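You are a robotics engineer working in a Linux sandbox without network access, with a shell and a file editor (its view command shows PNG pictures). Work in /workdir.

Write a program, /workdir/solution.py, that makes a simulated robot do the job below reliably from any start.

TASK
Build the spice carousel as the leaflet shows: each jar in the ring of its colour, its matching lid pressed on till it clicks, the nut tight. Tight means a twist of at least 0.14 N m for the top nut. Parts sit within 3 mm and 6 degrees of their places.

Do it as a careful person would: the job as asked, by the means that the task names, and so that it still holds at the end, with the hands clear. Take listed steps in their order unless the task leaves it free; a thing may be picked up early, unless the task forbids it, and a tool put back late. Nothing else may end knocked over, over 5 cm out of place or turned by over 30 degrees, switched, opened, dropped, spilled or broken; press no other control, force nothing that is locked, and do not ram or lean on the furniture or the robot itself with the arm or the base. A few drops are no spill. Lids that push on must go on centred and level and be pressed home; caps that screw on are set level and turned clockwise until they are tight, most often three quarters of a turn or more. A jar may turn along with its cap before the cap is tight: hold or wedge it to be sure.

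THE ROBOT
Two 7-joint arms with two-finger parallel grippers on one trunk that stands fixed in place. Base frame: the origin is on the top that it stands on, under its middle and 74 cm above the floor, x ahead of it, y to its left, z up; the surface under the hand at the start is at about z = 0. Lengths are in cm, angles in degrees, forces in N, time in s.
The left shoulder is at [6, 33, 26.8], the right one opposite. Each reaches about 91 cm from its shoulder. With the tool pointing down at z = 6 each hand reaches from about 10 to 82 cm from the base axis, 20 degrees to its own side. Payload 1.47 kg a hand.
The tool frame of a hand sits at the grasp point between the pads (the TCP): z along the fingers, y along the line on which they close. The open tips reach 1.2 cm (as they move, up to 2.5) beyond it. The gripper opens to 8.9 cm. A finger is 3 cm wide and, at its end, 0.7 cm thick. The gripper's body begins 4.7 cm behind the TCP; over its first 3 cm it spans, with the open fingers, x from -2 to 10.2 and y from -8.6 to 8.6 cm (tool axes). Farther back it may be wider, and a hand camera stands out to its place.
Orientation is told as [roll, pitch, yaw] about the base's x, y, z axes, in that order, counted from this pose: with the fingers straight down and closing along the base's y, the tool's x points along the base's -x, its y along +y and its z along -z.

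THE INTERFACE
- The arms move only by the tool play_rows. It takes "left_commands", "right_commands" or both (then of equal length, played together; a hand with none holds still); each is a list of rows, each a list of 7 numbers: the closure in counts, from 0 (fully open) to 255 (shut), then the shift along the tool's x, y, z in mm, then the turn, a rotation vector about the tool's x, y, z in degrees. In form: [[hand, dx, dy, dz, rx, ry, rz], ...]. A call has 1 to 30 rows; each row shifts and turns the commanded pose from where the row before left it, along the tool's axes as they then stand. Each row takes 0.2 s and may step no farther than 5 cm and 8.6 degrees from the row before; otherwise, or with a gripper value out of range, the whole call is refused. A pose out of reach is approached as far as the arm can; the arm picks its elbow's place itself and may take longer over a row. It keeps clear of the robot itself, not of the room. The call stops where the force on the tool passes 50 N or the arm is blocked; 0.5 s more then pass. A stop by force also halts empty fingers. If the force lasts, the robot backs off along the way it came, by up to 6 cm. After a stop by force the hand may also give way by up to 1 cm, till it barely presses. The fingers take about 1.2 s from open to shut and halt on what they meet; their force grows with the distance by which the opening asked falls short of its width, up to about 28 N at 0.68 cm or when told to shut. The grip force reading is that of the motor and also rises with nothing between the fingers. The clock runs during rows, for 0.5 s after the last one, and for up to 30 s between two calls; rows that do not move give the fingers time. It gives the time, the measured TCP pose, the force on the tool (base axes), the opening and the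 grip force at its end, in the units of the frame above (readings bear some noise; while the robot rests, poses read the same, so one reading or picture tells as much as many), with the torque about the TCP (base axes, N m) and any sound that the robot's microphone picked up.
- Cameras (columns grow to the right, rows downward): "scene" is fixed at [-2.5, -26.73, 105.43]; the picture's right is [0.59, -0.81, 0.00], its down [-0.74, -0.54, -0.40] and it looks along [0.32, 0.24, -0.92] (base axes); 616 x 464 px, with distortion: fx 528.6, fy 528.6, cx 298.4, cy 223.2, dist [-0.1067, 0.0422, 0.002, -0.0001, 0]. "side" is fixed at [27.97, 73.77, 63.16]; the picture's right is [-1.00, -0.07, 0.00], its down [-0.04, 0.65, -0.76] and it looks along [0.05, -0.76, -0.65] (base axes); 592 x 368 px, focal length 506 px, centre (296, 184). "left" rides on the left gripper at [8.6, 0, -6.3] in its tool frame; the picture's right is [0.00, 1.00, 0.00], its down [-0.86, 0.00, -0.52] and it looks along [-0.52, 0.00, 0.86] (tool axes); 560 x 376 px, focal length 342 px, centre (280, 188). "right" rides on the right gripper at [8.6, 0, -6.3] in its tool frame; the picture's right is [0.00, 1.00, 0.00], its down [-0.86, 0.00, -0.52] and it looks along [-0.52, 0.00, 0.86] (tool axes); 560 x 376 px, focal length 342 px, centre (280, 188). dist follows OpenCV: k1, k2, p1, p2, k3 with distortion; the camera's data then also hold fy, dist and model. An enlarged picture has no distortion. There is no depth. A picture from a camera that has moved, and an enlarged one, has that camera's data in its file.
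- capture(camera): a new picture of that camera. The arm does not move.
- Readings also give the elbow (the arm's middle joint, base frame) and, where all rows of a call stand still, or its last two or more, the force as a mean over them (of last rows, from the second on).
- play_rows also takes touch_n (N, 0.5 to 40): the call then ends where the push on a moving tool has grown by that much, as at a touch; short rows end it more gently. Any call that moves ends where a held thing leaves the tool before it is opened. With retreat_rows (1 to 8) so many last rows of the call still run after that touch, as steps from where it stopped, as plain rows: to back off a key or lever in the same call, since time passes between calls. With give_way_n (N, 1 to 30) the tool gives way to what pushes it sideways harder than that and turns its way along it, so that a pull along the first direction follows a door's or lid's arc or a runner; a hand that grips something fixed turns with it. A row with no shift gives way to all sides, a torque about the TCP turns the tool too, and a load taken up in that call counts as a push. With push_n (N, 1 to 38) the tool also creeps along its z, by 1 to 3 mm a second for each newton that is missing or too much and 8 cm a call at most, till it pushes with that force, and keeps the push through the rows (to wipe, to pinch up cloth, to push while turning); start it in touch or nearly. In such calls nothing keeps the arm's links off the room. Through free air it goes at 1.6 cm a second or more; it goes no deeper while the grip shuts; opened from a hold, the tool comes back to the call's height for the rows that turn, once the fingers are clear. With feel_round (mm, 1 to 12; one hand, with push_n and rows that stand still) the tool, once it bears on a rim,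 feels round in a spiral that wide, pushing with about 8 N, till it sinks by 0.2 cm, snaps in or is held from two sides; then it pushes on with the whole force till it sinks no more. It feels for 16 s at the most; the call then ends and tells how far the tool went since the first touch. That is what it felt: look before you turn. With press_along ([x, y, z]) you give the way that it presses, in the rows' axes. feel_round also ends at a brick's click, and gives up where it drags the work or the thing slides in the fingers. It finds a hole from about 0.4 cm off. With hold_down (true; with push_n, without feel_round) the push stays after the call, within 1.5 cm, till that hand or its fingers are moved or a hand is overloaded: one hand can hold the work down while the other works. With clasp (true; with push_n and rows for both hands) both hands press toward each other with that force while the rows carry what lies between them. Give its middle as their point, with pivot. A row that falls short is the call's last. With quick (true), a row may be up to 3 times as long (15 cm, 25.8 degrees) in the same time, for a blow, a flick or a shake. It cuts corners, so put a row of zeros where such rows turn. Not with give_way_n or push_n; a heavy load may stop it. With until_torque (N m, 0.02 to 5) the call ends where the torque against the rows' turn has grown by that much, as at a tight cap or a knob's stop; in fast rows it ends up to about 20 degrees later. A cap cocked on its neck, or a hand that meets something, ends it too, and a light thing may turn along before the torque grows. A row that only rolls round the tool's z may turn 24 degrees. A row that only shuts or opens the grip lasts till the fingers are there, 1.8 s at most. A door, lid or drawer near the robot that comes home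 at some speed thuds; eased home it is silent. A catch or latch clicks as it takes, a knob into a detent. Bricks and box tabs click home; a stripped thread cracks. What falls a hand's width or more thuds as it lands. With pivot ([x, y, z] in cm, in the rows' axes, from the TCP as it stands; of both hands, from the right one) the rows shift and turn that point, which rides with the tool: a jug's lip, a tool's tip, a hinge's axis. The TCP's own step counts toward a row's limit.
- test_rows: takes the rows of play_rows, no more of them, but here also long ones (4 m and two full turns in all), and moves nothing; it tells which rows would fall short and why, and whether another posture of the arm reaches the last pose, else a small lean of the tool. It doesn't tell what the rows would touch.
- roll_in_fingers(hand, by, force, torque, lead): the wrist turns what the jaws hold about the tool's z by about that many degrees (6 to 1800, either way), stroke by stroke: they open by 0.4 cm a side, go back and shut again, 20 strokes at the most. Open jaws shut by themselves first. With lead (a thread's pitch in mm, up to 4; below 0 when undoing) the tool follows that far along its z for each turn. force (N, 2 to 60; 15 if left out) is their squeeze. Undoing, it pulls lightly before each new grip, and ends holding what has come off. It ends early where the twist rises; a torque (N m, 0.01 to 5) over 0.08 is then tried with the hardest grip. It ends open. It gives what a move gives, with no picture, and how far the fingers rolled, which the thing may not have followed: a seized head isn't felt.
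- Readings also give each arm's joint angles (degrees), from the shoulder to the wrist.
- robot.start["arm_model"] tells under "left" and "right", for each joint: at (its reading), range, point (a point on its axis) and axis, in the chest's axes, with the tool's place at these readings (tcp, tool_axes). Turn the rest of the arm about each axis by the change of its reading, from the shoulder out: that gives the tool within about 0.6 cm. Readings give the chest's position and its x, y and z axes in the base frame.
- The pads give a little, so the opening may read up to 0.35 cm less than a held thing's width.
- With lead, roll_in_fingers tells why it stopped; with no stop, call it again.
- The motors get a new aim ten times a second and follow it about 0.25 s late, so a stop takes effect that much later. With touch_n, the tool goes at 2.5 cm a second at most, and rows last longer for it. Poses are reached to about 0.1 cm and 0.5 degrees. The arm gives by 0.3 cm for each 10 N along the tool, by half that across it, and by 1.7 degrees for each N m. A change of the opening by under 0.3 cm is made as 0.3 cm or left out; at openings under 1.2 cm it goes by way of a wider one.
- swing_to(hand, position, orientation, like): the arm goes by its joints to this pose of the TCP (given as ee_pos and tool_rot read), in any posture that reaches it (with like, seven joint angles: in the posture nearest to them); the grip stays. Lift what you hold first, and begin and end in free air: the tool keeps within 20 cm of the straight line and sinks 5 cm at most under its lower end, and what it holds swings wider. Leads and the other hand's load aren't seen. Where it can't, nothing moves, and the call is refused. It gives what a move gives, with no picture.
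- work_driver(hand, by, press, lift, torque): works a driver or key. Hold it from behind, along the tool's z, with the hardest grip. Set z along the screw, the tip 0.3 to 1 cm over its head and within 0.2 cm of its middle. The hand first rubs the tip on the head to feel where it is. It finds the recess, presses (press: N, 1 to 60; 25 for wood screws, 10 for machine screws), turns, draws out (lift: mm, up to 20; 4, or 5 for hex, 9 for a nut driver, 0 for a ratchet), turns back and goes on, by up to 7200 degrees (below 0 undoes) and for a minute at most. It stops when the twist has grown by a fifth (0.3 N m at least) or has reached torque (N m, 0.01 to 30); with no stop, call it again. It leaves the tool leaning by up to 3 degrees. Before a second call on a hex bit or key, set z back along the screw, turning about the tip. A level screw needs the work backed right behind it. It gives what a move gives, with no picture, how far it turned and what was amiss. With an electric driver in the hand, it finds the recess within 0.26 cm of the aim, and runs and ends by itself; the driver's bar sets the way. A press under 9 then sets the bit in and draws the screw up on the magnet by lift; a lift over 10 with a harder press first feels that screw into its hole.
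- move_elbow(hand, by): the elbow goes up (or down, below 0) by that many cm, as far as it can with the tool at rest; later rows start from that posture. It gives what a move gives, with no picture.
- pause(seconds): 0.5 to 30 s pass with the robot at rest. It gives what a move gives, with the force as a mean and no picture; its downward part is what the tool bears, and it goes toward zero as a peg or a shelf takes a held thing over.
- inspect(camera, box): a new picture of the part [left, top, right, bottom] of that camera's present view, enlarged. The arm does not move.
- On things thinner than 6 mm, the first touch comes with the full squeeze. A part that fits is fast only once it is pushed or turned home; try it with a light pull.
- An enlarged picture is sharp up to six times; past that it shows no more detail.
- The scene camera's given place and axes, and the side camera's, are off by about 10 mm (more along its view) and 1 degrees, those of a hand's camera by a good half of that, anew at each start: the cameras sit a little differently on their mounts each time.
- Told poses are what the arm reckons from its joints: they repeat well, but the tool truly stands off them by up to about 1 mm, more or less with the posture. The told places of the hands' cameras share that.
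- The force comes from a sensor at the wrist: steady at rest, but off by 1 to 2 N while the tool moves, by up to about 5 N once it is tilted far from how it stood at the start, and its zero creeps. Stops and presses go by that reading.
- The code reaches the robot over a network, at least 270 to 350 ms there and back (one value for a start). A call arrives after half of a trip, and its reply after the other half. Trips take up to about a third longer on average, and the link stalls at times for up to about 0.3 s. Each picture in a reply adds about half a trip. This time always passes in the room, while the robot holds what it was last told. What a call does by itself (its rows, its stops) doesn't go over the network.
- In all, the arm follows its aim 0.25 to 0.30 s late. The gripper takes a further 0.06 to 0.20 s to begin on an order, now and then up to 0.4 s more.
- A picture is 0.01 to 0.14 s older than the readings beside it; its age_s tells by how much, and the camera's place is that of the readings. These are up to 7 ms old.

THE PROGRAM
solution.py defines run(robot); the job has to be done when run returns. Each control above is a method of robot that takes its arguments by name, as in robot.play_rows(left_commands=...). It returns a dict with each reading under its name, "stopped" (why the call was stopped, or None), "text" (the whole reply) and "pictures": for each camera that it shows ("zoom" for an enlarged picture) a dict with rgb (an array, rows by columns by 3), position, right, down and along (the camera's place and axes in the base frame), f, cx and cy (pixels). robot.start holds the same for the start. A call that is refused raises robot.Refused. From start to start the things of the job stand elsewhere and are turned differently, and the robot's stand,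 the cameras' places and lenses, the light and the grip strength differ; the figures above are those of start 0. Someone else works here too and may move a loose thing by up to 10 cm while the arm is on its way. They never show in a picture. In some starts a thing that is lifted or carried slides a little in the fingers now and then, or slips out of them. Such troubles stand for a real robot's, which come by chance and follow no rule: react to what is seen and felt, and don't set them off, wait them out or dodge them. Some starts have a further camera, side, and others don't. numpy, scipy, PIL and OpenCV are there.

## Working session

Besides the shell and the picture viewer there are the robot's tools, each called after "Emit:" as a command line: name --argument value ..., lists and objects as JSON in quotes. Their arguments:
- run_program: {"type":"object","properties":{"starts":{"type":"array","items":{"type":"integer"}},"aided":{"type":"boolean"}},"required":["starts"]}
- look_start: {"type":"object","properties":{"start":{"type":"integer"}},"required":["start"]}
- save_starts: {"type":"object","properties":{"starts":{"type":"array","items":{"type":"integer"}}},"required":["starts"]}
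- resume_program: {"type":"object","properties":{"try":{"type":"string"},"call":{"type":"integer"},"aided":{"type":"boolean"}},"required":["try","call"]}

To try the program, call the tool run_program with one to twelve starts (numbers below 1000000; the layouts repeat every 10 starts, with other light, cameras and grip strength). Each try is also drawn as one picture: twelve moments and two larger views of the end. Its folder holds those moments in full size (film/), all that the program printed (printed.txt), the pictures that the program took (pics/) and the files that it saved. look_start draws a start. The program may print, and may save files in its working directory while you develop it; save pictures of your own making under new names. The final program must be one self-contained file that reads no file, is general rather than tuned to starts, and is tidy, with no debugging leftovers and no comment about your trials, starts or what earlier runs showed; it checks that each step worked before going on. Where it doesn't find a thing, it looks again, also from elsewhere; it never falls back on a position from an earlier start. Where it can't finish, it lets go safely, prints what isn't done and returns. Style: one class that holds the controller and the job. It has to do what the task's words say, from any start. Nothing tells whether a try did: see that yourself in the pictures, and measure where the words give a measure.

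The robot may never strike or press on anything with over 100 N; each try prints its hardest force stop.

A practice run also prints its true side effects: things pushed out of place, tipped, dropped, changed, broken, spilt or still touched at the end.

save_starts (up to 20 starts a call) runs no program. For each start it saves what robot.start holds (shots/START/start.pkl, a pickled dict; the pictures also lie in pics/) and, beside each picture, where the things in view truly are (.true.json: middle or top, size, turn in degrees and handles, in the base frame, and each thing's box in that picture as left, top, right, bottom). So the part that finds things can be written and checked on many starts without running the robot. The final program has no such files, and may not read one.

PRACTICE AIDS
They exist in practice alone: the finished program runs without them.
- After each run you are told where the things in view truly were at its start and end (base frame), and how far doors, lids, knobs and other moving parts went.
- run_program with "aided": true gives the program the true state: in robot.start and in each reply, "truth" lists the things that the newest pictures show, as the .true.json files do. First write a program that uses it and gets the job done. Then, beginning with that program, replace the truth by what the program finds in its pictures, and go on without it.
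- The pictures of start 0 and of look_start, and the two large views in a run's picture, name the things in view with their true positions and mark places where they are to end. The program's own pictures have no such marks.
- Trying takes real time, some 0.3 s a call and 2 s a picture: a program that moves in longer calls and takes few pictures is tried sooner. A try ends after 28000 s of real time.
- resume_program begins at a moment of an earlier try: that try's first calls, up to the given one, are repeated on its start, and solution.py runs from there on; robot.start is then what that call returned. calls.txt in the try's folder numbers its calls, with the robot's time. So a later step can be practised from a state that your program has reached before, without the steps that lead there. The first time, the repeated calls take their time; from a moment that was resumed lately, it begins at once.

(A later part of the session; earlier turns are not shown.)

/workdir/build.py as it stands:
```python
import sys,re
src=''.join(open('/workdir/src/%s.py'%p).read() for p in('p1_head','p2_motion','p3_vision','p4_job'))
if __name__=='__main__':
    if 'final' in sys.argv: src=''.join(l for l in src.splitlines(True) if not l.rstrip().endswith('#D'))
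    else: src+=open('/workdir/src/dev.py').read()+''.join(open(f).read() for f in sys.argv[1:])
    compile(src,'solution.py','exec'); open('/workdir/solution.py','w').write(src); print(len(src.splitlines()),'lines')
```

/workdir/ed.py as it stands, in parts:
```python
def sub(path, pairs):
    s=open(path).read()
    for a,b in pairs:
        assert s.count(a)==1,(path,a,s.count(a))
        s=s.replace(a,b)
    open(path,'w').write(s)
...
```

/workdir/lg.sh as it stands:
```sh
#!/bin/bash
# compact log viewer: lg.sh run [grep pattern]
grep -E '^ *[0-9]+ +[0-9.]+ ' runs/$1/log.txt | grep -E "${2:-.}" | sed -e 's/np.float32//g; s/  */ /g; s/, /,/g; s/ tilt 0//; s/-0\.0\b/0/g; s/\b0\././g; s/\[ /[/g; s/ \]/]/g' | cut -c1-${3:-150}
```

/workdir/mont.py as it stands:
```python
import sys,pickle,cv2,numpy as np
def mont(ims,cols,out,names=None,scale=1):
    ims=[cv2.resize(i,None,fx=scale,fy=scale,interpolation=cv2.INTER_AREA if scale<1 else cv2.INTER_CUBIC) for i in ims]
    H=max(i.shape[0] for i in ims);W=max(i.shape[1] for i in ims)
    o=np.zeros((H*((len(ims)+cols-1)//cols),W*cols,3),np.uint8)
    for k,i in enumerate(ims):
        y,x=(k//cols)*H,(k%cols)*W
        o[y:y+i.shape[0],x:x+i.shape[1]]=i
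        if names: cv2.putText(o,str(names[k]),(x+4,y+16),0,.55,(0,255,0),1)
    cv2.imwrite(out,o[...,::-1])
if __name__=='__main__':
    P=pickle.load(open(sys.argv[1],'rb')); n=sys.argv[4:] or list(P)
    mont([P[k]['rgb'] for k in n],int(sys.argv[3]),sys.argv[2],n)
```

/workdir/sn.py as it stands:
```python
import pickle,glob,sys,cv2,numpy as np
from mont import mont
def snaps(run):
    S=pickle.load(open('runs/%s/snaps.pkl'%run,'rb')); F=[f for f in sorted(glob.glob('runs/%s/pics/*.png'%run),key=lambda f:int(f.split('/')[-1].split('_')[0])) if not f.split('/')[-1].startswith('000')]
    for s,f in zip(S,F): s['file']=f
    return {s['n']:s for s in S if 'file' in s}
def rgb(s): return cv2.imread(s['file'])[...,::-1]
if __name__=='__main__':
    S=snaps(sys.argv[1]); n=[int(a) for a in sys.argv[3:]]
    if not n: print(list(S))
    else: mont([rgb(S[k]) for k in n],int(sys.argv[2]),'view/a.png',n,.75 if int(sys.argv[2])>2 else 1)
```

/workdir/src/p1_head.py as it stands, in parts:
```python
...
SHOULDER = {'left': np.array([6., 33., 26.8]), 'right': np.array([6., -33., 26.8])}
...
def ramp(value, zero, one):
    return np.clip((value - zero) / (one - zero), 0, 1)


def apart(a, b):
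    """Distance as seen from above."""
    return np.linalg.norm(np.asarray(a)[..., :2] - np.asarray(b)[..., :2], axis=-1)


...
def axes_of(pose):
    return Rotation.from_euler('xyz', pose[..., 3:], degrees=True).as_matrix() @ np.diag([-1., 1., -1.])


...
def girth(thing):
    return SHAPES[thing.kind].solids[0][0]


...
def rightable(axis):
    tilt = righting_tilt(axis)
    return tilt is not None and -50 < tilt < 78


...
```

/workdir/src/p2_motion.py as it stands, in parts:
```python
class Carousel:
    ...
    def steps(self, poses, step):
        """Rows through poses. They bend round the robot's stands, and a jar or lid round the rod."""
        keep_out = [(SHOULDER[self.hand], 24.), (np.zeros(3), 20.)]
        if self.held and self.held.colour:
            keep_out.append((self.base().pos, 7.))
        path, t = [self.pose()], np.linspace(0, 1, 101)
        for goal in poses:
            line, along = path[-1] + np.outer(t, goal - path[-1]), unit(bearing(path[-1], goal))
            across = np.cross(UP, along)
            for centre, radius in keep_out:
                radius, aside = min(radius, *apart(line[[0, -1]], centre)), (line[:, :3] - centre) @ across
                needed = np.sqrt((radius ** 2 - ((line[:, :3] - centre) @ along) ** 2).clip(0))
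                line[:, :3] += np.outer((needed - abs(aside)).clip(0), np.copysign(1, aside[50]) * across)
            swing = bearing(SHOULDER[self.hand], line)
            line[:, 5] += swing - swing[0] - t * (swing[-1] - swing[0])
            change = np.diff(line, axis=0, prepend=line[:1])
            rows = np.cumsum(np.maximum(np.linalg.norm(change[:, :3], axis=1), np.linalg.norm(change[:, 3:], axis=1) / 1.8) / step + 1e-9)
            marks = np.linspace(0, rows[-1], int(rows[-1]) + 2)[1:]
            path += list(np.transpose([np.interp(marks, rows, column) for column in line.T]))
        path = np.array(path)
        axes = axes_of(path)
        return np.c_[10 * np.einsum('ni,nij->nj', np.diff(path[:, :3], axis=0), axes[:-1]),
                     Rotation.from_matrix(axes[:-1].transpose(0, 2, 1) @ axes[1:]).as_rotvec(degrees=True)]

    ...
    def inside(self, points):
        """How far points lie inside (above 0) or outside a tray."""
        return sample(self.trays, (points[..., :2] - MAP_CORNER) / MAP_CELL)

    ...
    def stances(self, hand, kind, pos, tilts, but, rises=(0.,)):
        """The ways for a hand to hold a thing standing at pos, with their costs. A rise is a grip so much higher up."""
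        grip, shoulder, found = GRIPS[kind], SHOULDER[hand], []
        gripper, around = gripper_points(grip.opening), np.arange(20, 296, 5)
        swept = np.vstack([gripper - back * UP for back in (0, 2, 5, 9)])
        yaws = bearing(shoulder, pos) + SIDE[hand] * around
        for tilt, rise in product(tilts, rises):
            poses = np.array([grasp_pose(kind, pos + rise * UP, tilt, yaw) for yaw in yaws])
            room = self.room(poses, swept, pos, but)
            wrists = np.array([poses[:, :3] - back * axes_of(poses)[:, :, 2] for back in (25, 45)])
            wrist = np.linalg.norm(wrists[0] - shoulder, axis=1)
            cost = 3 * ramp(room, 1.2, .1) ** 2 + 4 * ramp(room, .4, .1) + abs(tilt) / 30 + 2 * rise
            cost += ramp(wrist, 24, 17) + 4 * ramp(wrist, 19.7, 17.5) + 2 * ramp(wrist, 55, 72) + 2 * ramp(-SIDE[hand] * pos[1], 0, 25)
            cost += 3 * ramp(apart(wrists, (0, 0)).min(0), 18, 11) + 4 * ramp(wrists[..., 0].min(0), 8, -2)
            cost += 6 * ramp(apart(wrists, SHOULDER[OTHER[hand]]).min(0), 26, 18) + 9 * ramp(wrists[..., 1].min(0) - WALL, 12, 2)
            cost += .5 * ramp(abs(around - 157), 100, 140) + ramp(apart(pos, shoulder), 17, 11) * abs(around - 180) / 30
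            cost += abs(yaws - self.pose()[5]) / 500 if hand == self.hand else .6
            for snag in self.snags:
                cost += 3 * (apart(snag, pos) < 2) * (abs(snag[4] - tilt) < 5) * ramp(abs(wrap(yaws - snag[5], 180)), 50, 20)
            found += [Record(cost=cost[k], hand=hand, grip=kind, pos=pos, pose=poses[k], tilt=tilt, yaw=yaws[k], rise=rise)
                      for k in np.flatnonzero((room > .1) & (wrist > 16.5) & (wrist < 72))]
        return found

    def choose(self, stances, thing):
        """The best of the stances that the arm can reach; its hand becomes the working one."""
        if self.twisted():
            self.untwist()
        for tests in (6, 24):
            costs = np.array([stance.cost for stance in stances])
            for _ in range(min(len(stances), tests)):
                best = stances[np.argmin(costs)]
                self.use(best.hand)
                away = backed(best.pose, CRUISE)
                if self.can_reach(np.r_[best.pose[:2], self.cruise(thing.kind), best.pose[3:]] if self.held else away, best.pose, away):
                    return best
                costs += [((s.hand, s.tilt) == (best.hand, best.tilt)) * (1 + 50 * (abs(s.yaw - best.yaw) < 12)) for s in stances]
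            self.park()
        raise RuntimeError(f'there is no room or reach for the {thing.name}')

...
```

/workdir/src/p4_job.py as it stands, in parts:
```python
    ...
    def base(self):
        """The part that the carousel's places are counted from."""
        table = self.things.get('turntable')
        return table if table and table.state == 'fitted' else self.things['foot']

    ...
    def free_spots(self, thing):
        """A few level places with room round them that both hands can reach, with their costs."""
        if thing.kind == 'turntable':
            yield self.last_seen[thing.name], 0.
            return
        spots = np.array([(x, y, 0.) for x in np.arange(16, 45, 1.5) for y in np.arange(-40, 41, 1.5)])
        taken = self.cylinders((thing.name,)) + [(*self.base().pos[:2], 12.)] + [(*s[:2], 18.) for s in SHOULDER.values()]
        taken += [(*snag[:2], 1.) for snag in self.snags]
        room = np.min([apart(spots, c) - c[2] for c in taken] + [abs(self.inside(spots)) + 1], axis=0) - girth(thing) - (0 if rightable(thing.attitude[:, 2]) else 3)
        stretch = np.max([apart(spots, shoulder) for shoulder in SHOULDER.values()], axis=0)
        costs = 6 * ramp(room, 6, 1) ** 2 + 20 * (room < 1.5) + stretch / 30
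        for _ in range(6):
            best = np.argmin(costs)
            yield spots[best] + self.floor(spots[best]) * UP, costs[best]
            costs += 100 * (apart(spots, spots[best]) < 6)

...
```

```bash
cd /workdir; cp -r src src_v5; cat > e13.py <<'EOF'
from ed import *
sub(M,[("""            change = np.diff(line, axis=0, prepend=line[:1])
            rows = np.cumsum(np.maximum(np.linalg.norm(change[:, :3], axis=1), np.linalg.norm(change[:, 3:], axis=1) / 1.8) / step + 1e-9)
""","""            shifts = np.linalg.norm(np.diff(line[:, :3], axis=0), axis=1)
            turns = np.degrees(np.linalg.norm(np.diff(axes_of(line), axis=0), axis=(1, 2))) / np.sqrt(2)
            rows = np.r_[0., np.cumsum(np.maximum(shifts, turns / 1.8) / step + 1e-9)]
"""),
("""            cost += .5 * ramp(abs(around - 157), 100, 140)""","""            forearm = [wrists[0] + share * (shoulder - wrists[0]) for share in (0., .2, .4)]
            cost += 12 * ramp(wrists[0, :, 2], 23, 20) * ramp(apart(forearm, self.base().pos).min(0), 18, 11)
            cost += .5 * ramp(abs(around - 157), 100, 140)"""),
("""                costs += [((s.hand, s.tilt) == (best.hand, best.tilt)) * (1 + 50 * (abs(s.yaw - best.yaw) < 12)) for s in stances]
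""","""                alike = [(s.hand, s.tilt) == (best.hand, best.tilt) and apart(s.pos, best.pos) < 1 for s in stances]
                costs += np.multiply(alike, [1 + 50 * (abs(s.yaw - best.yaw) < 12) for s in stances])
"""),
])
sub(P,[("""        room = np.min([apart(spots, c) - c[2] for c in taken] + [abs(self.inside(spots)) + 1], axis=0) - girth(thing) - (0 if rightable(thing.attitude[:, 2]) else 3)
        stretch = np.max([apart(spots, shoulder) for shoulder in SHOULDER.values()], axis=0)
        costs = 6 * ramp(room, 6, 1) ** 2 + 20 * (room < 1.5) + stretch / 30
""","""        room = np.min([apart(spots, c) - c[2] for c in taken] + [abs(self.inside(spots)) + 1], axis=0)
        room -= girth(thing) + (0 if rightable(thing.attitude[:, 2]) else 3)
        stretch = {hand: apart(spots, shoulder) for hand, shoulder in SHOULDER.items()}
        costs = 6 * ramp(room, 6, 1) ** 2 + 20 * (room < 1.5) + np.maximum(*stretch.values()) / 30 + 30 * ramp(stretch[self.hand], 58, 72)
""")])
EOF
python3 e13.py; python3 build.py; cat ed.py; sed -n 1,40p off.py; cat t36.py | head -30
```

```text
1490 lines
def sub(path, pairs):
    s=open(path).read()
    for a,b in pairs:
        assert s.count(a)==1,(path,a,s.count(a))
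        s=s.replace(a,b)
    open(path,'w').write(s)
def cut(path,a,b,new):
    s=open(path).read(); i=s.index(a); k=s.index(b,i) if b else len(s); open(path,'w').write(s[:i]+new+s[k:])
H,M,V,P=['src/%s.py'%n for n in('p1_head','p2_motion','p3_vision','p4_job')]
# offline replay helpers
import pickle,time,build,copy
from sn import snaps,rgb
from mont import mont
exec(build.src); exec(open('src/dev.py').read().split('class Spy')[0])
def log(*a): print(*a)
def job_at(s,things=None,mount=None):
    j=Carousel(Record(start=s['state'])); j.hand=s['hand']; j.things=copy.deepcopy(s['things'] if things is None else things); j.mount=dict(mount or s['mount']); j.rings=s['rings']; DEV.truth=s['truth']
    return j
def view_at(j,s):
    j.hand=s['hand']; j.state=s['state']; j.robot=Record(capture=lambda camera:{'pictures':{camera:dict(s['pic'],rgb=rgb(s))}}); DEV.truth=s['truth']
    return j.look()
def surveyed(run):
    S=snaps(run); L=list(S.values()); j=job_at(L[min(14,len(L)-1)]); j.overviews=[view_at(j,s) for s in L[:14]]; return j,S
def show(v): return (cv2.cvtColor(v.lab,cv2.COLOR_Lab2RGB)*255).clip(0,255).astype(np.uint8)
def overlay(j,v,things,zoom=2,box=None):
    im=cv2.resize(show(v),None,fx=zoom,fy=zoom,interpolation=cv2.INTER_CUBIC)
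    for t in things:
        for u in project(v,t.pos+j.outline(t,v,True)[0]@t.rot.T): cv2.circle(im,tuple(np.round((u+.5)*zoom-.5).astype(int)),1,(0,255,255),-1)
    return im if box is None else im[box[1]*zoom:box[3]*zoom,box[0]*zoom:box[2]*zoom]
import off,sys; from off import *
off.note=lambda *a:None
def setup(run,n):
    j0,S=surveyed(run); j0.leaflet=max(t.pos[0]+girth(t)+.5 for t in j0.things.values()); j0.map_trays(j0.overviews)
    j=job_at(S[n]); j.trays=j0.trays; j.leaflet=j0.leaflet; return j,S
for run,n0,name in (('41',560,'black jar'),('43',300,'green jar'),('44',100,'sleeve'),('45',690,'white jar'),('46',448,'white jar'),('22',370,'blue jar')):
    run='022_start'+run; S=snaps(run); ns=[n for n in S if n>n0 and name not in S[n]['things'] and name in S[n]['truth']][:2]
    j,S=setup(run,ns[0]); views=[view_at(j,S[n]) for n in ns]; T=S[ns[1]]['truth'][name]
    t0=time.time(); j.take_fallen(name,views,np.array(T['centre'])+[3,-4,0]); t=j.things.get(name)
    if not t: print(run,ns,T); continue
    st=j.grasps(t); print(run,T['centre'],T['tilt'],'axis',t.rot[:,2].round(2),'%.1fs'%(time.time()-t0),[(s.hand[0],s.grip[-6:],s.at,s.tilt,round(s.yaw),s.rise,round(float(s.cost),1)) for s in sorted(st,key=lambda s:s.cost)[:2]], getattr(j.in_the_way(t),'name',None))
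```

Emit:
run_program --starts '[50,51,52,53,54,55,56,57,58,59,60,61]' --aided true

```text
start 50: the program ran to its end; ended at 1233 s after 547 calls; force stops 0; side effects: none; picture: runs/024_start50/film.png
truly, at the start (base frame, cm): carousel foot middle [39.9, -11.7, 8.4], turned -7.0 degrees; thrust washer middle [24.8, -33.3, 0.9], turned 152.0 degrees; spice turntable middle [41.4, -38.0, 2.4], turned -90.0 degrees; bamboo sleeve middle [16.9, -37.0, 4.2], turned 164.0 degrees; cayenne jar middle [42.0, 15.4, 4.4], turned 90.0 degrees; mace jar middle [33.8, 14.7, 4.4], turned -90.0 degrees; turmeric jar middle [49.5, 5.5, 4.4], turned -97.0 degrees; thyme jar middle [9.4, 23.6, 4.0], turned -93.0 degrees; poppy jar middle [34.8, 7.9, 4.4], turned 1.0 degrees; sumac jar middle [49.9, 11.7, 4.4], turned 83.0 degrees; nigella jar middle [13.3, 4.9, 4.0], turned -7.0 degrees; sesame jar middle [33.8, 0.4, 4.0], turned 113.0 degrees; top nut middle [25.4, -45.5, 2.2], turned -90.0 degrees; red jar lid middle [33.8, 22.3, 1.2], turned -90.0 degrees; orange jar lid middle [49.0, 29.9, 1.2], turned -90.0 degrees; yellow jar lid middle [41.4, 22.3, 1.2], turned -90.0 degrees
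truly, at the end (base frame, cm): carousel foot middle [39.9, -11.7, 8.4], turned -7.0 degrees; thrust washer middle [39.9, -11.8, 2.3], turned 150.0 degrees; spice turntable middle [39.9, -11.8, 4.8], turned -96.0 degrees; bamboo sleeve middle [39.9, -11.8, 11.0], turned 169.0 degrees; cayenne jar middle [31.7, -11.0, 7.6], turned 88.0 degrees; mace jar middle [33.5, -17.1, 7.6], turned -67.0 degrees; turmeric jar middle [39.0, -20.1, 7.6], turned -54.0 degrees; thyme jar middle [45.2, -18.3, 7.6], turned -41.0 degrees; poppy jar middle [48.2, -12.6, 7.6], turned 44.0 degrees; sumac jar middle [46.4, -6.5, 7.6], turned -66.0 degrees; nigella jar middle [40.7, -3.6, 7.6], turned 39.0 degrees; sesame jar middle [34.7, -5.4, 7.6], turned 61.0 degrees; top nut middle [39.9, -11.7, 17.1], turned -85.0 degrees; red jar lid middle [31.7, -11.0, 11.4], turned -100.0 degrees; orange jar lid middle [33.5, -17.1, 11.4], turned -46.0 degrees; yellow jar lid middle [39.0, -20.1, 11.4], turned -41.0 degrees
The carousel is built.

start 51: the program ran to its end; ended at 1202 s after 536 calls; force stops 0; side effects: none; picture: runs/024_start51/film.png
truly, at the start (base frame, cm): carousel foot middle [34.9, -15.0, 8.4], turned 111.0 degrees; thrust washer middle [7.6, -44.8, 0.5], turned -179.0 degrees; spice turntable middle [36.4, -43.0, 2.4], turned -90.0 degrees; bamboo sleeve middle [19.2, -41.7, 4.6], turned -106.0 degrees; cayenne jar middle [36.4, 2.1, 4.4], turned -90.0 degrees; mace jar middle [28.8, 9.7, 4.4], turned -90.0 degrees; turmeric jar middle [44.0, 2.1, 4.4], turned -90.0 degrees; thyme jar middle [20.7, 12.7, 4.4], turned 156.0 degrees; poppy jar middle [28.8, 2.1, 4.4], turned -90.0 degrees; sumac jar middle [44.0, 9.7, 4.4], turned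 -90.0 degrees; nigella jar middle [9.9, 11.2, 4.0], turned 5.0 degrees; sesame jar middle [36.4, 9.7, 4.4], turned -90.0 degrees; top nut middle [20.4, -50.5, 2.2], turned -90.0 degrees; red jar lid middle [28.8, 17.3, 1.2], turned -90.0 degrees; orange jar lid middle [44.0, 24.9, 1.2], turned -90.0 degrees; yellow jar lid middle [36.4, 17.3, 1.2], turned -90.0 degrees
truly, at the end (base frame, cm): carousel foot middle [34.9, -15.1, 8.4], turned 111.0 degrees; thrust washer middle [34.9, -15.1, 2.3], turned -114.0 degrees; spice turntable middle [34.9, -15.1, 4.8], turned -84.0 degrees; bamboo sleeve middle [34.9, -15.1, 11.0], turned -104.0 degrees; cayenne jar middle [26.8, -16.0, 7.6], turned -83.0 degrees; mace jar middle [29.7, -21.6, 7.6], turned -41.0 degrees; turmeric jar middle [35.8, -23.4, 7.6], turned -39.0 degrees; thyme jar middle [41.5, -20.4, 7.6], turned -145.0 degrees; poppy jar middle [43.3, -14.2, 7.6], turned -41.0 degrees; sumac jar middle [40.1, -8.5, 7.6], turned 143.0 degrees; nigella jar middle [34.0, -6.9, 7.6], turned 55.0 degrees; sesame jar middle [28.5, -10.0, 7.6], turned -136.0 degrees; top nut middle [34.9, -15.1, 17.1], turned -82.0 degrees; red jar lid middle [26.8, -16.0, 11.4], turned -106.0 degrees; orange jar lid middle [29.7, -21.6, 11.4], turned -26.0 degrees; yellow jar lid middle [35.8, -23.4, 11.4], turned -77.0 degrees
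The carousel is built.

start 52: the program ran to its end; ended at 425 s after 245 calls; force stops 0; side effects: none; picture: runs/024_start52/film.png
truly, at the start (base frame, cm): carousel foot middle [36.2, -11.8, 8.4], turned 98.0 degrees; thrust washer middle [18.3, -32.5, 0.9], turned -96.0 degrees; spice turntable middle [32.9, -42.3, 2.4], turned -96.0 degrees; bamboo sleeve middle [17.0, -40.6, 4.6], turned -96.0 degrees; cayenne jar middle [36.4, 7.1, 4.4], turned -90.0 degrees; mace jar middle [28.8, 14.7, 4.4], turned -90.0 degrees; turmeric jar middle [42.8, 0.3, 4.0], turned 64.0 degrees; thyme jar middle [12.8, 9.2, 4.0], turned 36.0 degrees; poppy jar middle [28.8, 7.1, 4.4], turned -90.0 degrees; sumac jar middle [44.0, 14.7, 4.4], turned -90.0 degrees; nigella jar middle [21.4, 10.6, 4.4], turned -19.0 degrees; sesame jar middle [37.1, 13.6, 4.4], turned 125.0 degrees; top nut middle [16.2, -48.0, 2.2], turned -96.0 degrees; red jar lid middle [28.8, 22.3, 1.2], turned -90.0 degrees; orange jar lid middle [44.0, 29.9, 1.2], turned -90.0 degrees; yellow jar lid middle [35.3, 22.9, 1.2], turned -157.0 degrees
truly, at the end (base frame, cm): carousel foot middle [36.2, -11.8, 8.4], turned 98.0 degrees; thrust washer middle [36.2, -11.7, 2.3], turned -77.0 degrees; spice turntable middle [36.2, -11.8, 4.8], turned -122.0 degrees; bamboo sleeve middle [36.2, -11.8, 11.0], turned -97.0 degrees; cayenne jar middle [36.4, 7.1, 4.4], turned -90.0 degrees; mace jar middle [28.8, 14.7, 4.4], turned -90.0 degrees; turmeric jar middle [42.8, 0.3, 4.0], turned 64.0 degrees; thyme jar middle [12.8, 9.2, 4.0], turned 36.0 degrees; poppy jar middle [28.8, 7.1, 4.4], turned -90.0 degrees; sumac jar middle [44.0, 14.7, 4.4], turned -90.0 degrees; nigella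 jar middle [21.4, 10.6, 4.4], turned -19.0 degrees; sesame jar middle [37.1, 13.6, 4.4], turned 125.0 degrees; top nut middle [16.2, -48.0, 2.2], turned -96.0 degrees; red jar lid middle [28.8, 22.3, 1.2], turned -90.0 degrees; orange jar lid middle [44.0, 29.9, 1.2], turned -90.0 degrees; yellow jar lid middle [35.3, 22.9, 1.2], turned -157.0 degrees
Trying again, as the nut is not where it was.
Leaving it out, as the nut is nowhere to be seen.
Not done: nut, red jar, orange jar, yellow jar, green jar, blue jar, purple jar, black jar, white jar, red lid, orange lid, yellow lid, green lid, blue lid, purple lid, black lid, white lid.

start 53: the program ran to its end; ended at 1297 s after 567 calls; force stops 0; side effects: none; picture: runs/024_start53/film.png
truly, at the start (base frame, cm): carousel foot middle [39.1, -1.8, 8.4], turned -59.0 degrees; thrust washer middle [23.4, -30.8, 0.9], turned -164.0 degrees; spice turntable middle [40.0, -32.8, 2.4], turned -92.0 degrees; bamboo sleeve middle [13.8, -21.0, 4.2], turned -137.0 degrees; cayenne jar middle [41.4, 17.1, 4.4], turned -90.0 degrees; mace jar middle [33.8, 24.7, 4.4], turned -90.0 degrees; turmeric jar middle [50.1, 17.8, 4.4], turned 171.0 degrees; thyme jar middle [25.9, 19.6, 4.4], turned 120.0 degrees; poppy jar middle [33.8, 17.1, 4.4], turned -90.0 degrees; sumac jar middle [49.0, 24.7, 4.4], turned -90.0 degrees; nigella jar middle [16.0, 17.9, 4.0], turned 111.0 degrees; sesame jar middle [42.8, 25.2, 4.4], turned -75.0 degrees; top nut middle [23.7, -39.6, 2.2], turned -92.0 degrees; red jar lid middle [33.8, 32.3, 1.2], turned -90.0 degrees; orange jar lid middle [49.0, 39.9, 1.2], turned -90.0 degrees; yellow jar lid middle [41.4, 32.3, 1.2], turned -90.0 degrees
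truly, at the end (base frame, cm): carousel foot middle [39.1, -1.8, 8.4], turned -59.0 degrees; thrust washer middle [39.1, -1.8, 2.3], turned 177.0 degrees; spice turntable middle [39.1, -1.8, 4.8], turned -137.0 degrees; bamboo sleeve middle [39.1, -1.8, 11.0], turned -122.0 degrees; cayenne jar middle [33.5, 4.2, 7.6], turned -33.0 degrees; mace jar middle [30.9, -1.5, 7.6], turned -142.0 degrees; turmeric jar middle [32.9, -7.5, 7.6], turned -160.0 degrees; thyme jar middle [38.8, -10.2, 7.6], turned 166.0 degrees; poppy jar middle [44.8, -8.0, 7.6], turned -41.0 degrees; sumac jar middle [47.5, -2.2, 7.6], turned -13.0 degrees; nigella jar middle [45.3, 3.7, 7.6], turned -7.0 degrees; sesame jar middle [39.5, 6.4, 7.6], turned -1.0 degrees; top nut middle [39.1, -1.8, 17.1], turned -88.0 degrees; red jar lid middle [33.5, 4.2, 11.4], turned -44.0 degrees; orange jar lid middle [30.9, -1.5, 11.4], turned -80.0 degrees; yellow jar lid middle [32.9, -7.5, 11.4], turned -47.0 degrees
Trying again, as the fingers missed the black lid.
The carousel is built.

start 54: the program ran to its end; ended at 1221 s after 549 calls; force stops 0; side effects: none; picture: runs/024_start54/film.png
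truly, at the start (base frame, cm): carousel foot middle [41.4, -14.3, 8.4], turned 84.0 degrees; thrust washer middle [23.2, -33.9, 0.9], turned -67.0 degrees; spice turntable middle [40.0, -37.5, 2.4], turned -88.0 degrees; bamboo sleeve middle [16.0, -34.3, 4.2], turned 135.0 degrees; cayenne jar middle [41.4, 7.1, 4.4], turned -90.0 degrees; mace jar middle [31.7, 0.6, 4.0], turned 3.0 degrees; turmeric jar middle [49.0, 7.1, 4.4], turned -90.0 degrees; thyme jar middle [10.8, 4.8, 4.0], turned 125.0 degrees; poppy jar middle [35.4, 11.0, 4.4], turned -173.0 degrees; sumac jar middle [49.0, 14.7, 4.4], turned -90.0 degrees; nigella jar middle [11.0, 12.6, 4.0], turned 39.0 degrees; sesame jar middle [41.4, 14.7, 4.4], turned -90.0 degrees; top nut middle [24.2, -45.5, 2.2], turned -88.0 degrees; red jar lid middle [33.8, 22.3, 1.2], turned -90.0 degrees; orange jar lid middle [49.0, 29.9, 1.2], turned -90.0 degrees; yellow jar lid middle [41.4, 22.3, 1.2], turned -90.0 degrees
truly, at the end (base frame, cm): carousel foot middle [41.3, -14.3, 8.4], turned 85.0 degrees; spice turntable middle [41.4, -14.4, 4.8], turned -86.0 degrees; bamboo sleeve middle [41.4, -14.3, 11.0], turned 135.0 degrees; cayenne jar middle [33.0, -14.9, 7.6], turned -68.0 degrees; mace jar middle [36.0, -20.6, 7.6], turned -51.0 degrees; turmeric jar middle [41.9, -22.7, 7.6], turned -41.0 degrees; thyme jar middle [47.7, -19.9, 7.6], turned -136.0 degrees; poppy jar middle [49.7, -13.8, 7.6], turned -126.0 degrees; sumac jar middle [46.9, -8.1, 7.6], turned 130.0 degrees; nigella jar middle [40.8, -6.2, 7.6], turned 50.0 degrees; sesame jar middle [35.2, -8.9, 7.6], turned -22.0 degrees; top nut middle [41.3, -14.3, 17.1], turned -79.0 degrees; red jar lid middle [33.0, -14.9, 11.4], turned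 -161.0 degrees; orange jar lid middle [36.0, -20.6, 11.4], turned -8.0 degrees; yellow jar lid middle [41.9, -22.7, 11.4], turned -48.0 degrees; green jar lid middle [47.7, -19.9, 11.4], turned -66.0 degrees
Trying again, as the black jar is not where it was.
The carousel is built.

start 55: the program ran to its end; ended at 317 s after 204 calls; force stops 0; side effects: none; picture: runs/024_start55/film.png
truly, at the start (base frame, cm): carousel foot middle [37.8, -8.6, 8.4], turned 170.0 degrees; thrust washer middle [22.5, -32.9, 0.9], turned -92.0 degrees; spice turntable middle [37.8, -41.8, 2.4], turned -92.0 degrees; bamboo sleeve middle [21.6, -39.6, 4.6], turned -81.0 degrees; cayenne jar middle [41.4, 7.1, 4.4], turned -90.0 degrees; mace jar middle [33.0, 15.8, 4.4], turned -155.0 degrees; turmeric jar middle [49.1, 5.5, 4.4], turned -87.0 degrees; thyme jar middle [25.9, 6.4, 4.4], turned 1.0 degrees; poppy jar middle [32.2, 7.6, 4.4], turned 178.0 degrees; sumac jar middle [48.8, 12.0, 4.4], turned -26.0 degrees; nigella jar middle [17.7, 17.7, 4.0], turned -95.0 degrees; sesame jar middle [41.4, 14.7, 4.4], turned -90.0 degrees; top nut middle [21.4, -48.6, 2.2], turned -92.0 degrees; red jar lid middle [33.8, 22.3, 1.2], turned -90.0 degrees; orange jar lid middle [49.0, 29.9, 1.2], turned -90.0 degrees; yellow jar lid middle [42.4, 22.2, 1.2], turned 125.0 degrees
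truly, at the end (base frame, cm): carousel foot middle [41.9, -6.4, 8.4], turned 175.0 degrees; thrust washer middle [41.8, -6.4, 2.3], turned -77.0 degrees; spice turntable middle [37.8, -41.8, 2.4], turned -92.0 degrees; bamboo sleeve middle [21.6, -39.6, 4.6], turned -81.0 degrees; cayenne jar middle [41.4, 7.1, 4.4], turned -90.0 degrees; mace jar middle [33.0, 15.8, 4.4], turned -155.0 degrees; turmeric jar middle [49.1, 5.5, 4.4], turned -87.0 degrees; thyme jar middle [25.9, 6.4, 4.4], turned 1.0 degrees; poppy jar middle [32.2, 7.6, 4.4], turned 178.0 degrees; sumac jar middle [48.8, 12.0, 4.4], turned -26.0 degrees; nigella jar middle [17.7, 17.7, 4.0], turned -95.0 degrees; sesame jar middle [41.4, 14.7, 4.4], turned -90.0 degrees; top nut middle [21.4, -48.6, 2.2], turned -92.0 degrees; red jar lid middle [33.8, 22.3, 1.2], turned -90.0 degrees; orange jar lid middle [49.0, 29.9, 1.2], turned -90.0 degrees; yellow jar lid middle [42.4, 22.2, 1.2], turned 125.0 degrees
Trying again, as the washer slipped out of the fingers.
Leaving it out, as the washer is nowhere to be seen.
Not done: washer, turntable, sleeve, nut, red jar, orange jar, yellow jar, green jar, blue jar, purple jar, black jar, white jar, red lid, orange lid, yellow lid, green lid, blue lid, purple lid, black lid, white lid.

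start 56: the program ran to its end; ended at 1247 s after 520 calls; force stops 0; side effects: none; picture: runs/024_start56/film.png
truly, at the start (base frame, cm): carousel foot middle [41.8, -14.2, 8.4], turned -176.0 degrees; thrust washer middle [16.2, -26.6, 0.5], turned -52.0 degrees; spice turntable middle [41.4, -38.0, 2.4], turned -90.0 degrees; bamboo sleeve middle [15.1, -40.3, 4.2], turned -13.0 degrees; cayenne jar middle [43.0, 0.5, 4.0], turned 72.0 degrees; mace jar middle [28.3, 0.5, 4.0], turned 49.0 degrees; turmeric jar middle [49.0, 7.1, 4.4], turned -90.0 degrees; thyme jar middle [30.0, 21.4, 4.4], turned 83.0 degrees; poppy jar middle [32.8, 14.5, 4.4], turned 51.0 degrees; sumac jar middle [49.0, 14.7, 4.4], turned -90.0 degrees; nigella jar middle [15.7, 8.1, 4.0], turned -29.0 degrees; sesame jar middle [40.0, 9.1, 4.4], turned 101.0 degrees; top nut middle [25.4, -45.5, 2.2], turned -90.0 degrees; red jar lid middle [37.0, 23.1, 1.2], turned 1.0 degrees; orange jar lid middle [49.0, 29.9, 1.2], turned -90.0 degrees; yellow jar lid middle [42.2, 15.7, 1.2], turned -86.0 degrees
truly, at the end (base frame, cm): carousel foot middle [41.6, -13.2, 8.4], turned -172.0 degrees; spice turntable middle [41.6, -13.3, 4.8], turned -81.0 degrees; bamboo sleeve middle [41.6, -13.3, 11.0], turned -8.0 degrees; cayenne jar middle [33.5, -14.6, 7.6], turned 44.0 degrees; mace jar middle [36.7, -20.0, 7.6], turned 87.0 degrees; turmeric jar middle [42.9, -21.6, 7.6], turned 6.0 degrees; thyme jar middle [48.4, -18.2, 7.6], turned 134.0 degrees; poppy jar middle [49.9, -12.1, 7.6], turned -83.0 degrees; sumac jar middle [46.6, -6.5, 7.6], turned -50.0 degrees; nigella jar middle [40.3, -5.2, 7.6], turned 19.0 degrees; sesame jar middle [35.0,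 -8.4, 7.6], turned 49.0 degrees; top nut middle [41.6, -13.2, 17.1], turned -77.0 degrees; red jar lid middle [33.5, -14.6, 11.4], turned 48.0 degrees; orange jar lid middle [36.7, -20.0, 11.4], turned -25.0 degrees; yellow jar lid middle [42.9, -21.6, 11.4], turned -38.0 degrees; green jar lid middle [48.4, -18.2, 11.4], turned -106.0 degrees
The carousel is built.

start 57: the program ran to its end; ended at 1359 s after 626 calls; force stops 0; side effects: none; picture: runs/024_start57/film.png
truly, at the start (base frame, cm): carousel foot middle [32.2, -10.3, 8.4], turned 124.0 degrees; thrust washer middle [25.2, -33.5, 0.9], turned 77.0 degrees; spice turntable middle [41.4, -38.0, 2.4], turned -90.0 degrees; bamboo sleeve middle [14.7, -28.1, 4.2], turned 140.0 degrees; cayenne jar middle [41.4, 7.1, 4.4], turned -90.0 degrees; mace jar middle [33.8, 14.7, 4.4], turned -90.0 degrees; turmeric jar middle [49.0, 7.1, 4.4], turned -90.0 degrees; thyme jar middle [25.9, 22.3, 4.4], turned 47.0 degrees; poppy jar middle [34.5, 5.6, 4.4], turned -152.0 degrees; sumac jar middle [49.0, 14.7, 4.4], turned -90.0 degrees; nigella jar middle [12.1, 5.3, 4.0], turned 57.0 degrees; sesame jar middle [41.4, 14.7, 4.4], turned -90.0 degrees; top nut middle [25.4, -45.5, 2.2], turned -90.0 degrees; red jar lid middle [33.8, 22.3, 1.2], turned -90.0 degrees; orange jar lid middle [49.0, 29.9, 1.2], turned -90.0 degrees; yellow jar lid middle [41.4, 22.3, 1.2], turned -90.0 degrees
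truly, at the end (base frame, cm): carousel foot middle [31.9, -9.9, 8.4], turned 128.0 degrees; spice turntable middle [32.0, -9.9, 4.8], turned -87.0 degrees; bamboo sleeve middle [32.0, -9.9, 11.0], turned 143.0 degrees; cayenne jar middle [23.6, -10.4, 7.6], turned -86.0 degrees; mace jar middle [26.5, -16.2, 7.6], turned -45.0 degrees; turmeric jar middle [32.4, -18.3, 7.6], turned -46.0 degrees; thyme jar middle [38.2, -15.5, 7.6], turned 36.0 degrees; poppy jar middle [40.3, -9.4, 7.6], turned -140.0 degrees; sumac jar middle [37.5, -3.7, 7.6], turned -140.0 degrees; nigella jar middle [31.4, -1.8, 7.6], turned 105.0 degrees; sesame jar middle [25.8, -4.5, 7.6], turned -18.0 degrees; top nut middle [31.9, -9.9, 17.1], turned -93.0 degrees; red jar lid middle [23.6, -10.4, 11.4], turned -170.0 degrees; orange jar lid middle [26.5, -16.2, 11.4], turned -27.0 degrees; yellow jar lid middle [32.4, -18.3, 11.4], turned -49.0 degrees; green jar lid middle [38.2, -15.5, 11.4], turned -31.0 degrees
Trying again, as the nut would not go into its place.
Trying again, as the green jar slipped out of the fingers.
Trying again, as the purple jar is not where it was.
The carousel is built.

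start 58: the program ran to its end; ended at 1228 s after 518 calls; force stops 0; side effects: none; picture: runs/024_start58/film.png
truly, at the start (base frame, cm): carousel foot middle [34.8, -13.8, 8.4], turned 57.0 degrees; thrust washer middle [25.3, -31.4, 0.9], turned -89.0 degrees; spice turntable middle [41.1, -39.3, 2.4], turned -89.0 degrees; bamboo sleeve middle [24.4, -42.6, 4.6], turned 174.0 degrees; cayenne jar middle [41.4, 7.1, 4.4], turned -90.0 degrees; mace jar middle [35.3, 13.5, 4.4], turned 18.0 degrees; turmeric jar middle [38.2, 0.5, 4.0], turned -163.0 degrees; thyme jar middle [28.4, 15.3, 4.4], turned 88.0 degrees; poppy jar middle [33.8, 7.1, 4.4], turned -90.0 degrees; sumac jar middle [49.0, 14.7, 4.4], turned -90.0 degrees; nigella jar middle [15.0, 7.2, 4.0], turned -121.0 degrees; sesame jar middle [41.4, 14.7, 4.4], turned -90.0 degrees; top nut middle [25.2, -47.1, 2.2], turned -89.0 degrees; red jar lid middle [37.9, 23.9, 1.2], turned 91.0 degrees; orange jar lid middle [49.0, 29.9, 1.2], turned -90.0 degrees; yellow jar lid middle [47.1, 21.5, 1.2], turned -124.0 degrees
truly, at the end (base frame, cm): carousel foot middle [34.8, -13.9, 8.4], turned 56.0 degrees; thrust washer middle [34.9, -13.9, 2.3], turned -96.0 degrees; spice turntable middle [34.9, -13.9, 4.8], turned -88.0 degrees; bamboo sleeve middle [34.9, -13.9, 11.0], turned 174.0 degrees; cayenne jar middle [26.7, -14.3, 7.6], turned -87.0 degrees; mace jar middle [29.2, -20.1, 7.6], turned 65.0 degrees; turmeric jar middle [35.2, -22.3, 7.6], turned -118.0 degrees; thyme jar middle [41.0, -19.7, 7.6], turned 141.0 degrees; poppy jar middle [43.2, -13.7, 7.6], turned -47.0 degrees; sumac jar middle [40.5, -7.8, 7.6], turned 141.0 degrees; nigella jar middle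 [34.5, -5.7, 7.6], turned -72.0 degrees; sesame jar middle [28.8, -8.4, 7.6], turned -141.0 degrees; top nut middle [34.8, -13.9, 17.1], turned -84.0 degrees; red jar lid middle [26.7, -14.3, 11.4], turned 72.0 degrees; orange jar lid middle [29.2, -20.1, 11.4], turned -31.0 degrees; yellow jar lid middle [35.2, -22.3, 11.4], turned -79.0 degrees
The carousel is built.

start 59: the program ran to its end; ended at 1133 s after 501 calls; force stops 0; side effects: none; picture: runs/024_start59/film.png
truly, at the start (base frame, cm): carousel foot middle [34.5, -13.2, 8.4], turned 85.0 degrees; thrust washer middle [23.8, -35.0, 0.9], turned -121.0 degrees; spice turntable middle [40.8, -42.4, 2.4], turned -88.0 degrees; bamboo sleeve middle [27.1, -45.2, 4.6], turned -85.0 degrees; cayenne jar middle [48.4, -4.4, 4.0], turned 148.0 degrees; mace jar middle [33.8, 9.7, 4.4], turned -90.0 degrees; turmeric jar middle [49.4, 3.2, 4.4], turned -120.0 degrees; thyme jar middle [9.1, 10.6, 4.0], turned -104.0 degrees; poppy jar middle [36.6, 2.5, 4.4], turned -141.0 degrees; sumac jar middle [49.0, 9.7, 4.4], turned -90.0 degrees; nigella jar middle [15.9, 0.8, 4.0], turned 76.0 degrees; sesame jar middle [42.5, 11.7, 4.4], turned -103.0 degrees; top nut middle [25.2, -50.6, 2.2], turned -88.0 degrees; red jar lid middle [33.8, 17.3, 1.2], turned -90.0 degrees; orange jar lid middle [49.0, 24.9, 1.2], turned -90.0 degrees; yellow jar lid middle [41.3, 18.4, 1.2], turned -170.0 degrees
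truly, at the end (base frame, cm): carousel foot middle [34.6, -13.0, 8.4], turned 87.0 degrees; thrust washer middle [34.6, -13.0, 2.3], turned -127.0 degrees; spice turntable middle [34.7, -13.0, 4.8], turned -70.0 degrees; bamboo sleeve middle [34.7, -13.0, 11.0], turned -84.0 degrees; cayenne jar middle [26.9, -15.9, 7.6], turned 169.0 degrees; mace jar middle [31.1, -20.6, 7.6], turned -43.0 degrees; turmeric jar middle [37.5, -20.9, 7.6], turned -74.0 degrees; thyme jar middle [42.2, -16.6, 7.6], turned -41.0 degrees; poppy jar middle [42.6, -10.2, 7.6], turned 65.0 degrees; sumac jar middle [38.2, -5.6, 7.6], turned -20.0 degrees; nigella jar middle [31.9, -5.3, 7.6], turned 95.0 degrees; sesame jar middle [27.2, -9.6, 7.6], turned -155.0 degrees; top nut middle [34.6, -13.0, 17.1], turned -82.0 degrees; red jar lid middle [26.9, -15.9, 11.4], turned -91.0 degrees; orange jar lid middle [31.1, -20.6, 11.4], turned -9.0 degrees; yellow jar lid middle [37.5, -20.9, 11.4], turned -129.0 degrees
The carousel is built.

start 60: the program ran to its end; ended at 1273 s after 539 calls; force stops 0; side effects: none; picture: runs/024_start60/film.png
truly, at the start (base frame, cm): carousel foot middle [39.9, -11.7, 8.4], turned -7.0 degrees; thrust washer middle [24.8, -33.3, 0.9], turned 152.0 degrees; spice turntable middle [41.4, -38.0, 2.4], turned -90.0 degrees; bamboo sleeve middle [16.9, -37.0, 4.2], turned 164.0 degrees; cayenne jar middle [42.0, 15.4, 4.4], turned 90.0 degrees; mace jar middle [33.8, 14.7, 4.4], turned -90.0 degrees; turmeric jar middle [49.5, 5.5, 4.4], turned -97.0 degrees; thyme jar middle [9.4, 23.6, 4.0], turned -93.0 degrees; poppy jar middle [34.8, 7.9, 4.4], turned 1.0 degrees; sumac jar middle [49.9, 11.7, 4.4], turned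 83.0 degrees; nigella jar middle [13.3, 4.9, 4.0], turned -7.0 degrees; sesame jar middle [33.8, 0.4, 4.0], turned 113.0 degrees; top nut middle [25.4, -45.5, 2.2], turned -90.0 degrees; red jar lid middle [33.8, 22.3, 1.2], turned -90.0 degrees; orange jar lid middle [49.0, 29.9, 1.2], turned -90.0 degrees; yellow jar lid middle [41.4, 22.3, 1.2], turned -90.0 degrees
truly, at the end (base frame, cm): carousel foot middle [39.7, -11.9, 8.4], turned -10.0 degrees; spice turntable middle [39.7, -11.9, 4.8], turned -95.0 degrees; bamboo sleeve middle [39.7, -11.9, 11.0], turned 156.0 degrees; cayenne jar middle [31.5, -11.2, 7.6], turned 88.0 degrees; mace jar middle [33.3, -17.2, 7.6], turned -63.0 degrees; turmeric jar middle [38.9, -20.3, 7.6], turned -52.0 degrees; thyme jar middle [45.0, -18.4, 7.6], turned -34.0 degrees; poppy jar middle [48.0, -12.8, 7.6], turned 38.0 degrees; sumac jar middle [46.1, -6.6, 7.6], turned -68.0 degrees; nigella jar middle [40.4, -3.7, 7.6], turned 35.0 degrees; sesame jar middle [34.5, -5.6, 7.6], turned 60.0 degrees; top nut middle [39.7, -11.9, 17.1], turned -87.0 degrees; red jar lid middle [31.5, -11.2, 11.4], turned -104.0 degrees; orange jar lid middle [33.3, -17.2, 11.4], turned -45.0 degrees; yellow jar lid middle [38.9, -20.3, 11.4], turned -47.0 degrees; green jar lid middle [45.0, -18.4, 11.4], turned -82.0 degrees
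The carousel is built.

start 61: the program ran to its end; ended at 1422 s after 657 calls; force stops 0; side effects: none; picture: runs/024_start61/film.png
truly, at the start (base frame, cm): carousel foot middle [34.9, -15.0, 8.4], turned 111.0 degrees; thrust washer middle [7.6, -44.8, 0.5], turned -179.0 degrees; spice turntable middle [36.4, -43.0, 2.4], turned -90.0 degrees; bamboo sleeve middle [19.2, -41.7, 4.6], turned -106.0 degrees; cayenne jar middle [36.4, 2.1, 4.4], turned -90.0 degrees; mace jar middle [28.8, 9.7, 4.4], turned -90.0 degrees; turmeric jar middle [44.0, 2.1, 4.4], turned -90.0 degrees; thyme jar middle [20.7, 12.7, 4.4], turned 156.0 degrees; poppy jar middle [28.8, 2.1, 4.4], turned -90.0 degrees; sumac jar middle [44.0, 9.7, 4.4], turned -90.0 degrees; nigella jar middle [9.9, 11.2, 4.0], turned 5.0 degrees; sesame jar middle [36.4, 9.7, 4.4], turned -90.0 degrees; top nut middle [20.4, -50.5, 2.2], turned -90.0 degrees; red jar lid middle [28.8, 17.3, 1.2], turned -90.0 degrees; orange jar lid middle [44.0, 24.9, 1.2], turned -90.0 degrees; yellow jar lid middle [36.4, 17.3, 1.2], turned -90.0 degrees
truly, at the end (base frame, cm): carousel foot middle [29.0, -14.6, 8.4], turned 112.0 degrees; thrust washer middle [29.0, -14.6, 2.3], turned -16.0 degrees; spice turntable middle [29.0, -14.6, 4.8], turned -87.0 degrees; bamboo sleeve middle [29.0, -14.6, 11.0], turned -105.0 degrees; cayenne jar middle [20.8, -15.0, 7.6], turned -63.0 degrees; mace jar middle [23.5, -20.9, 7.6], turned -41.0 degrees; turmeric jar middle [29.4, -23.0, 7.6], turned -42.0 degrees; thyme jar middle [35.2, -20.3, 7.6], turned -150.0 degrees; poppy jar middle [37.4, -14.2, 7.6], turned 135.0 degrees; sumac jar middle [34.7, -8.4, 7.6], turned -48.0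 degrees; nigella jar middle [28.6, -6.4, 7.6], turned 54.0 degrees; sesame jar middle [22.9, -9.1, 7.6], turned -140.0 degrees; top nut middle [29.0, -14.6, 17.1], turned -85.0 degrees; red jar lid middle [20.8, -15.0, 11.4], turned -104.0 degrees; orange jar lid middle [23.5, -20.9, 11.4], turned -26.0 degrees; yellow jar lid middle [29.4, -23.0, 11.4], turned -80.0 degrees
Trying again, as the nut would not go into its place.
Trying again, as the nut would not go into its place.
Trying again, as the purple jar is not where it was.
The carousel is built.
```

```bash
cd /workdir; ./lg.sh 024_start52 'nut|TROUBLE|PICK' 170 | head -20; echo; ./lg.sh 024_start55 . 170 | awk '$1>=55 && $1<=85' | grep -v '^ *[0-9]* [0-9.]* [a-z]* \(jar\|lid\) '| head -40
```

```text
 32 54.1 nut [36.65 28.94 .34] 5 err [20.45,76.94,-.11]
 40 78.3 PICK washer right washer None -34 -162 rise .0 cost 3.9 [18.16 -32.45 .32]
 72 144.7 PICK turntable right turntable None -33 -184 rise .0 cost 1.1 [32.79 -42.32 .32]
 97 206.0 PICK sleeve right sleeve None -20 -214 rise .0 cost .8 [16.95 -40.53 .42]
 123 257.0 PICK nut left nut None 0 52 rise .0 cost .6 [36.65 28.94 .34]
 126 263.0 sight nut m .34 [35.81 28.86 .35] d [-.84 -.08 .01] lean [.0,.0] yaw -29.4 err [19.61,76.86,-.1] [.4]
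 126 263.0 TROUBLE the nut is not where it was

 56 103.3 held washer m 1.00 off [1.02 -.07 2.91] d [.02 -.02 -.] lean [.1,0] op 5.4 err [-.08,.04,-.13]
 56 103.3 carousel foot m .98 [37.68 -8.55 -.] d [.01 .01 -.] lean [0,.0] yaw .0 err [-.12,.05,-.05] 
 59 111.5 lower False [37.72 -8.53 13.91] [. -.5 .]
 60 113.2 TROUBLE the washer slipped out of the fingers
 61 115.2 >> ['heard: thud']
 65 121.2 WATCH foot [37.8,-8.6,8.4] -> [41.9,-6.4,8.4]
```

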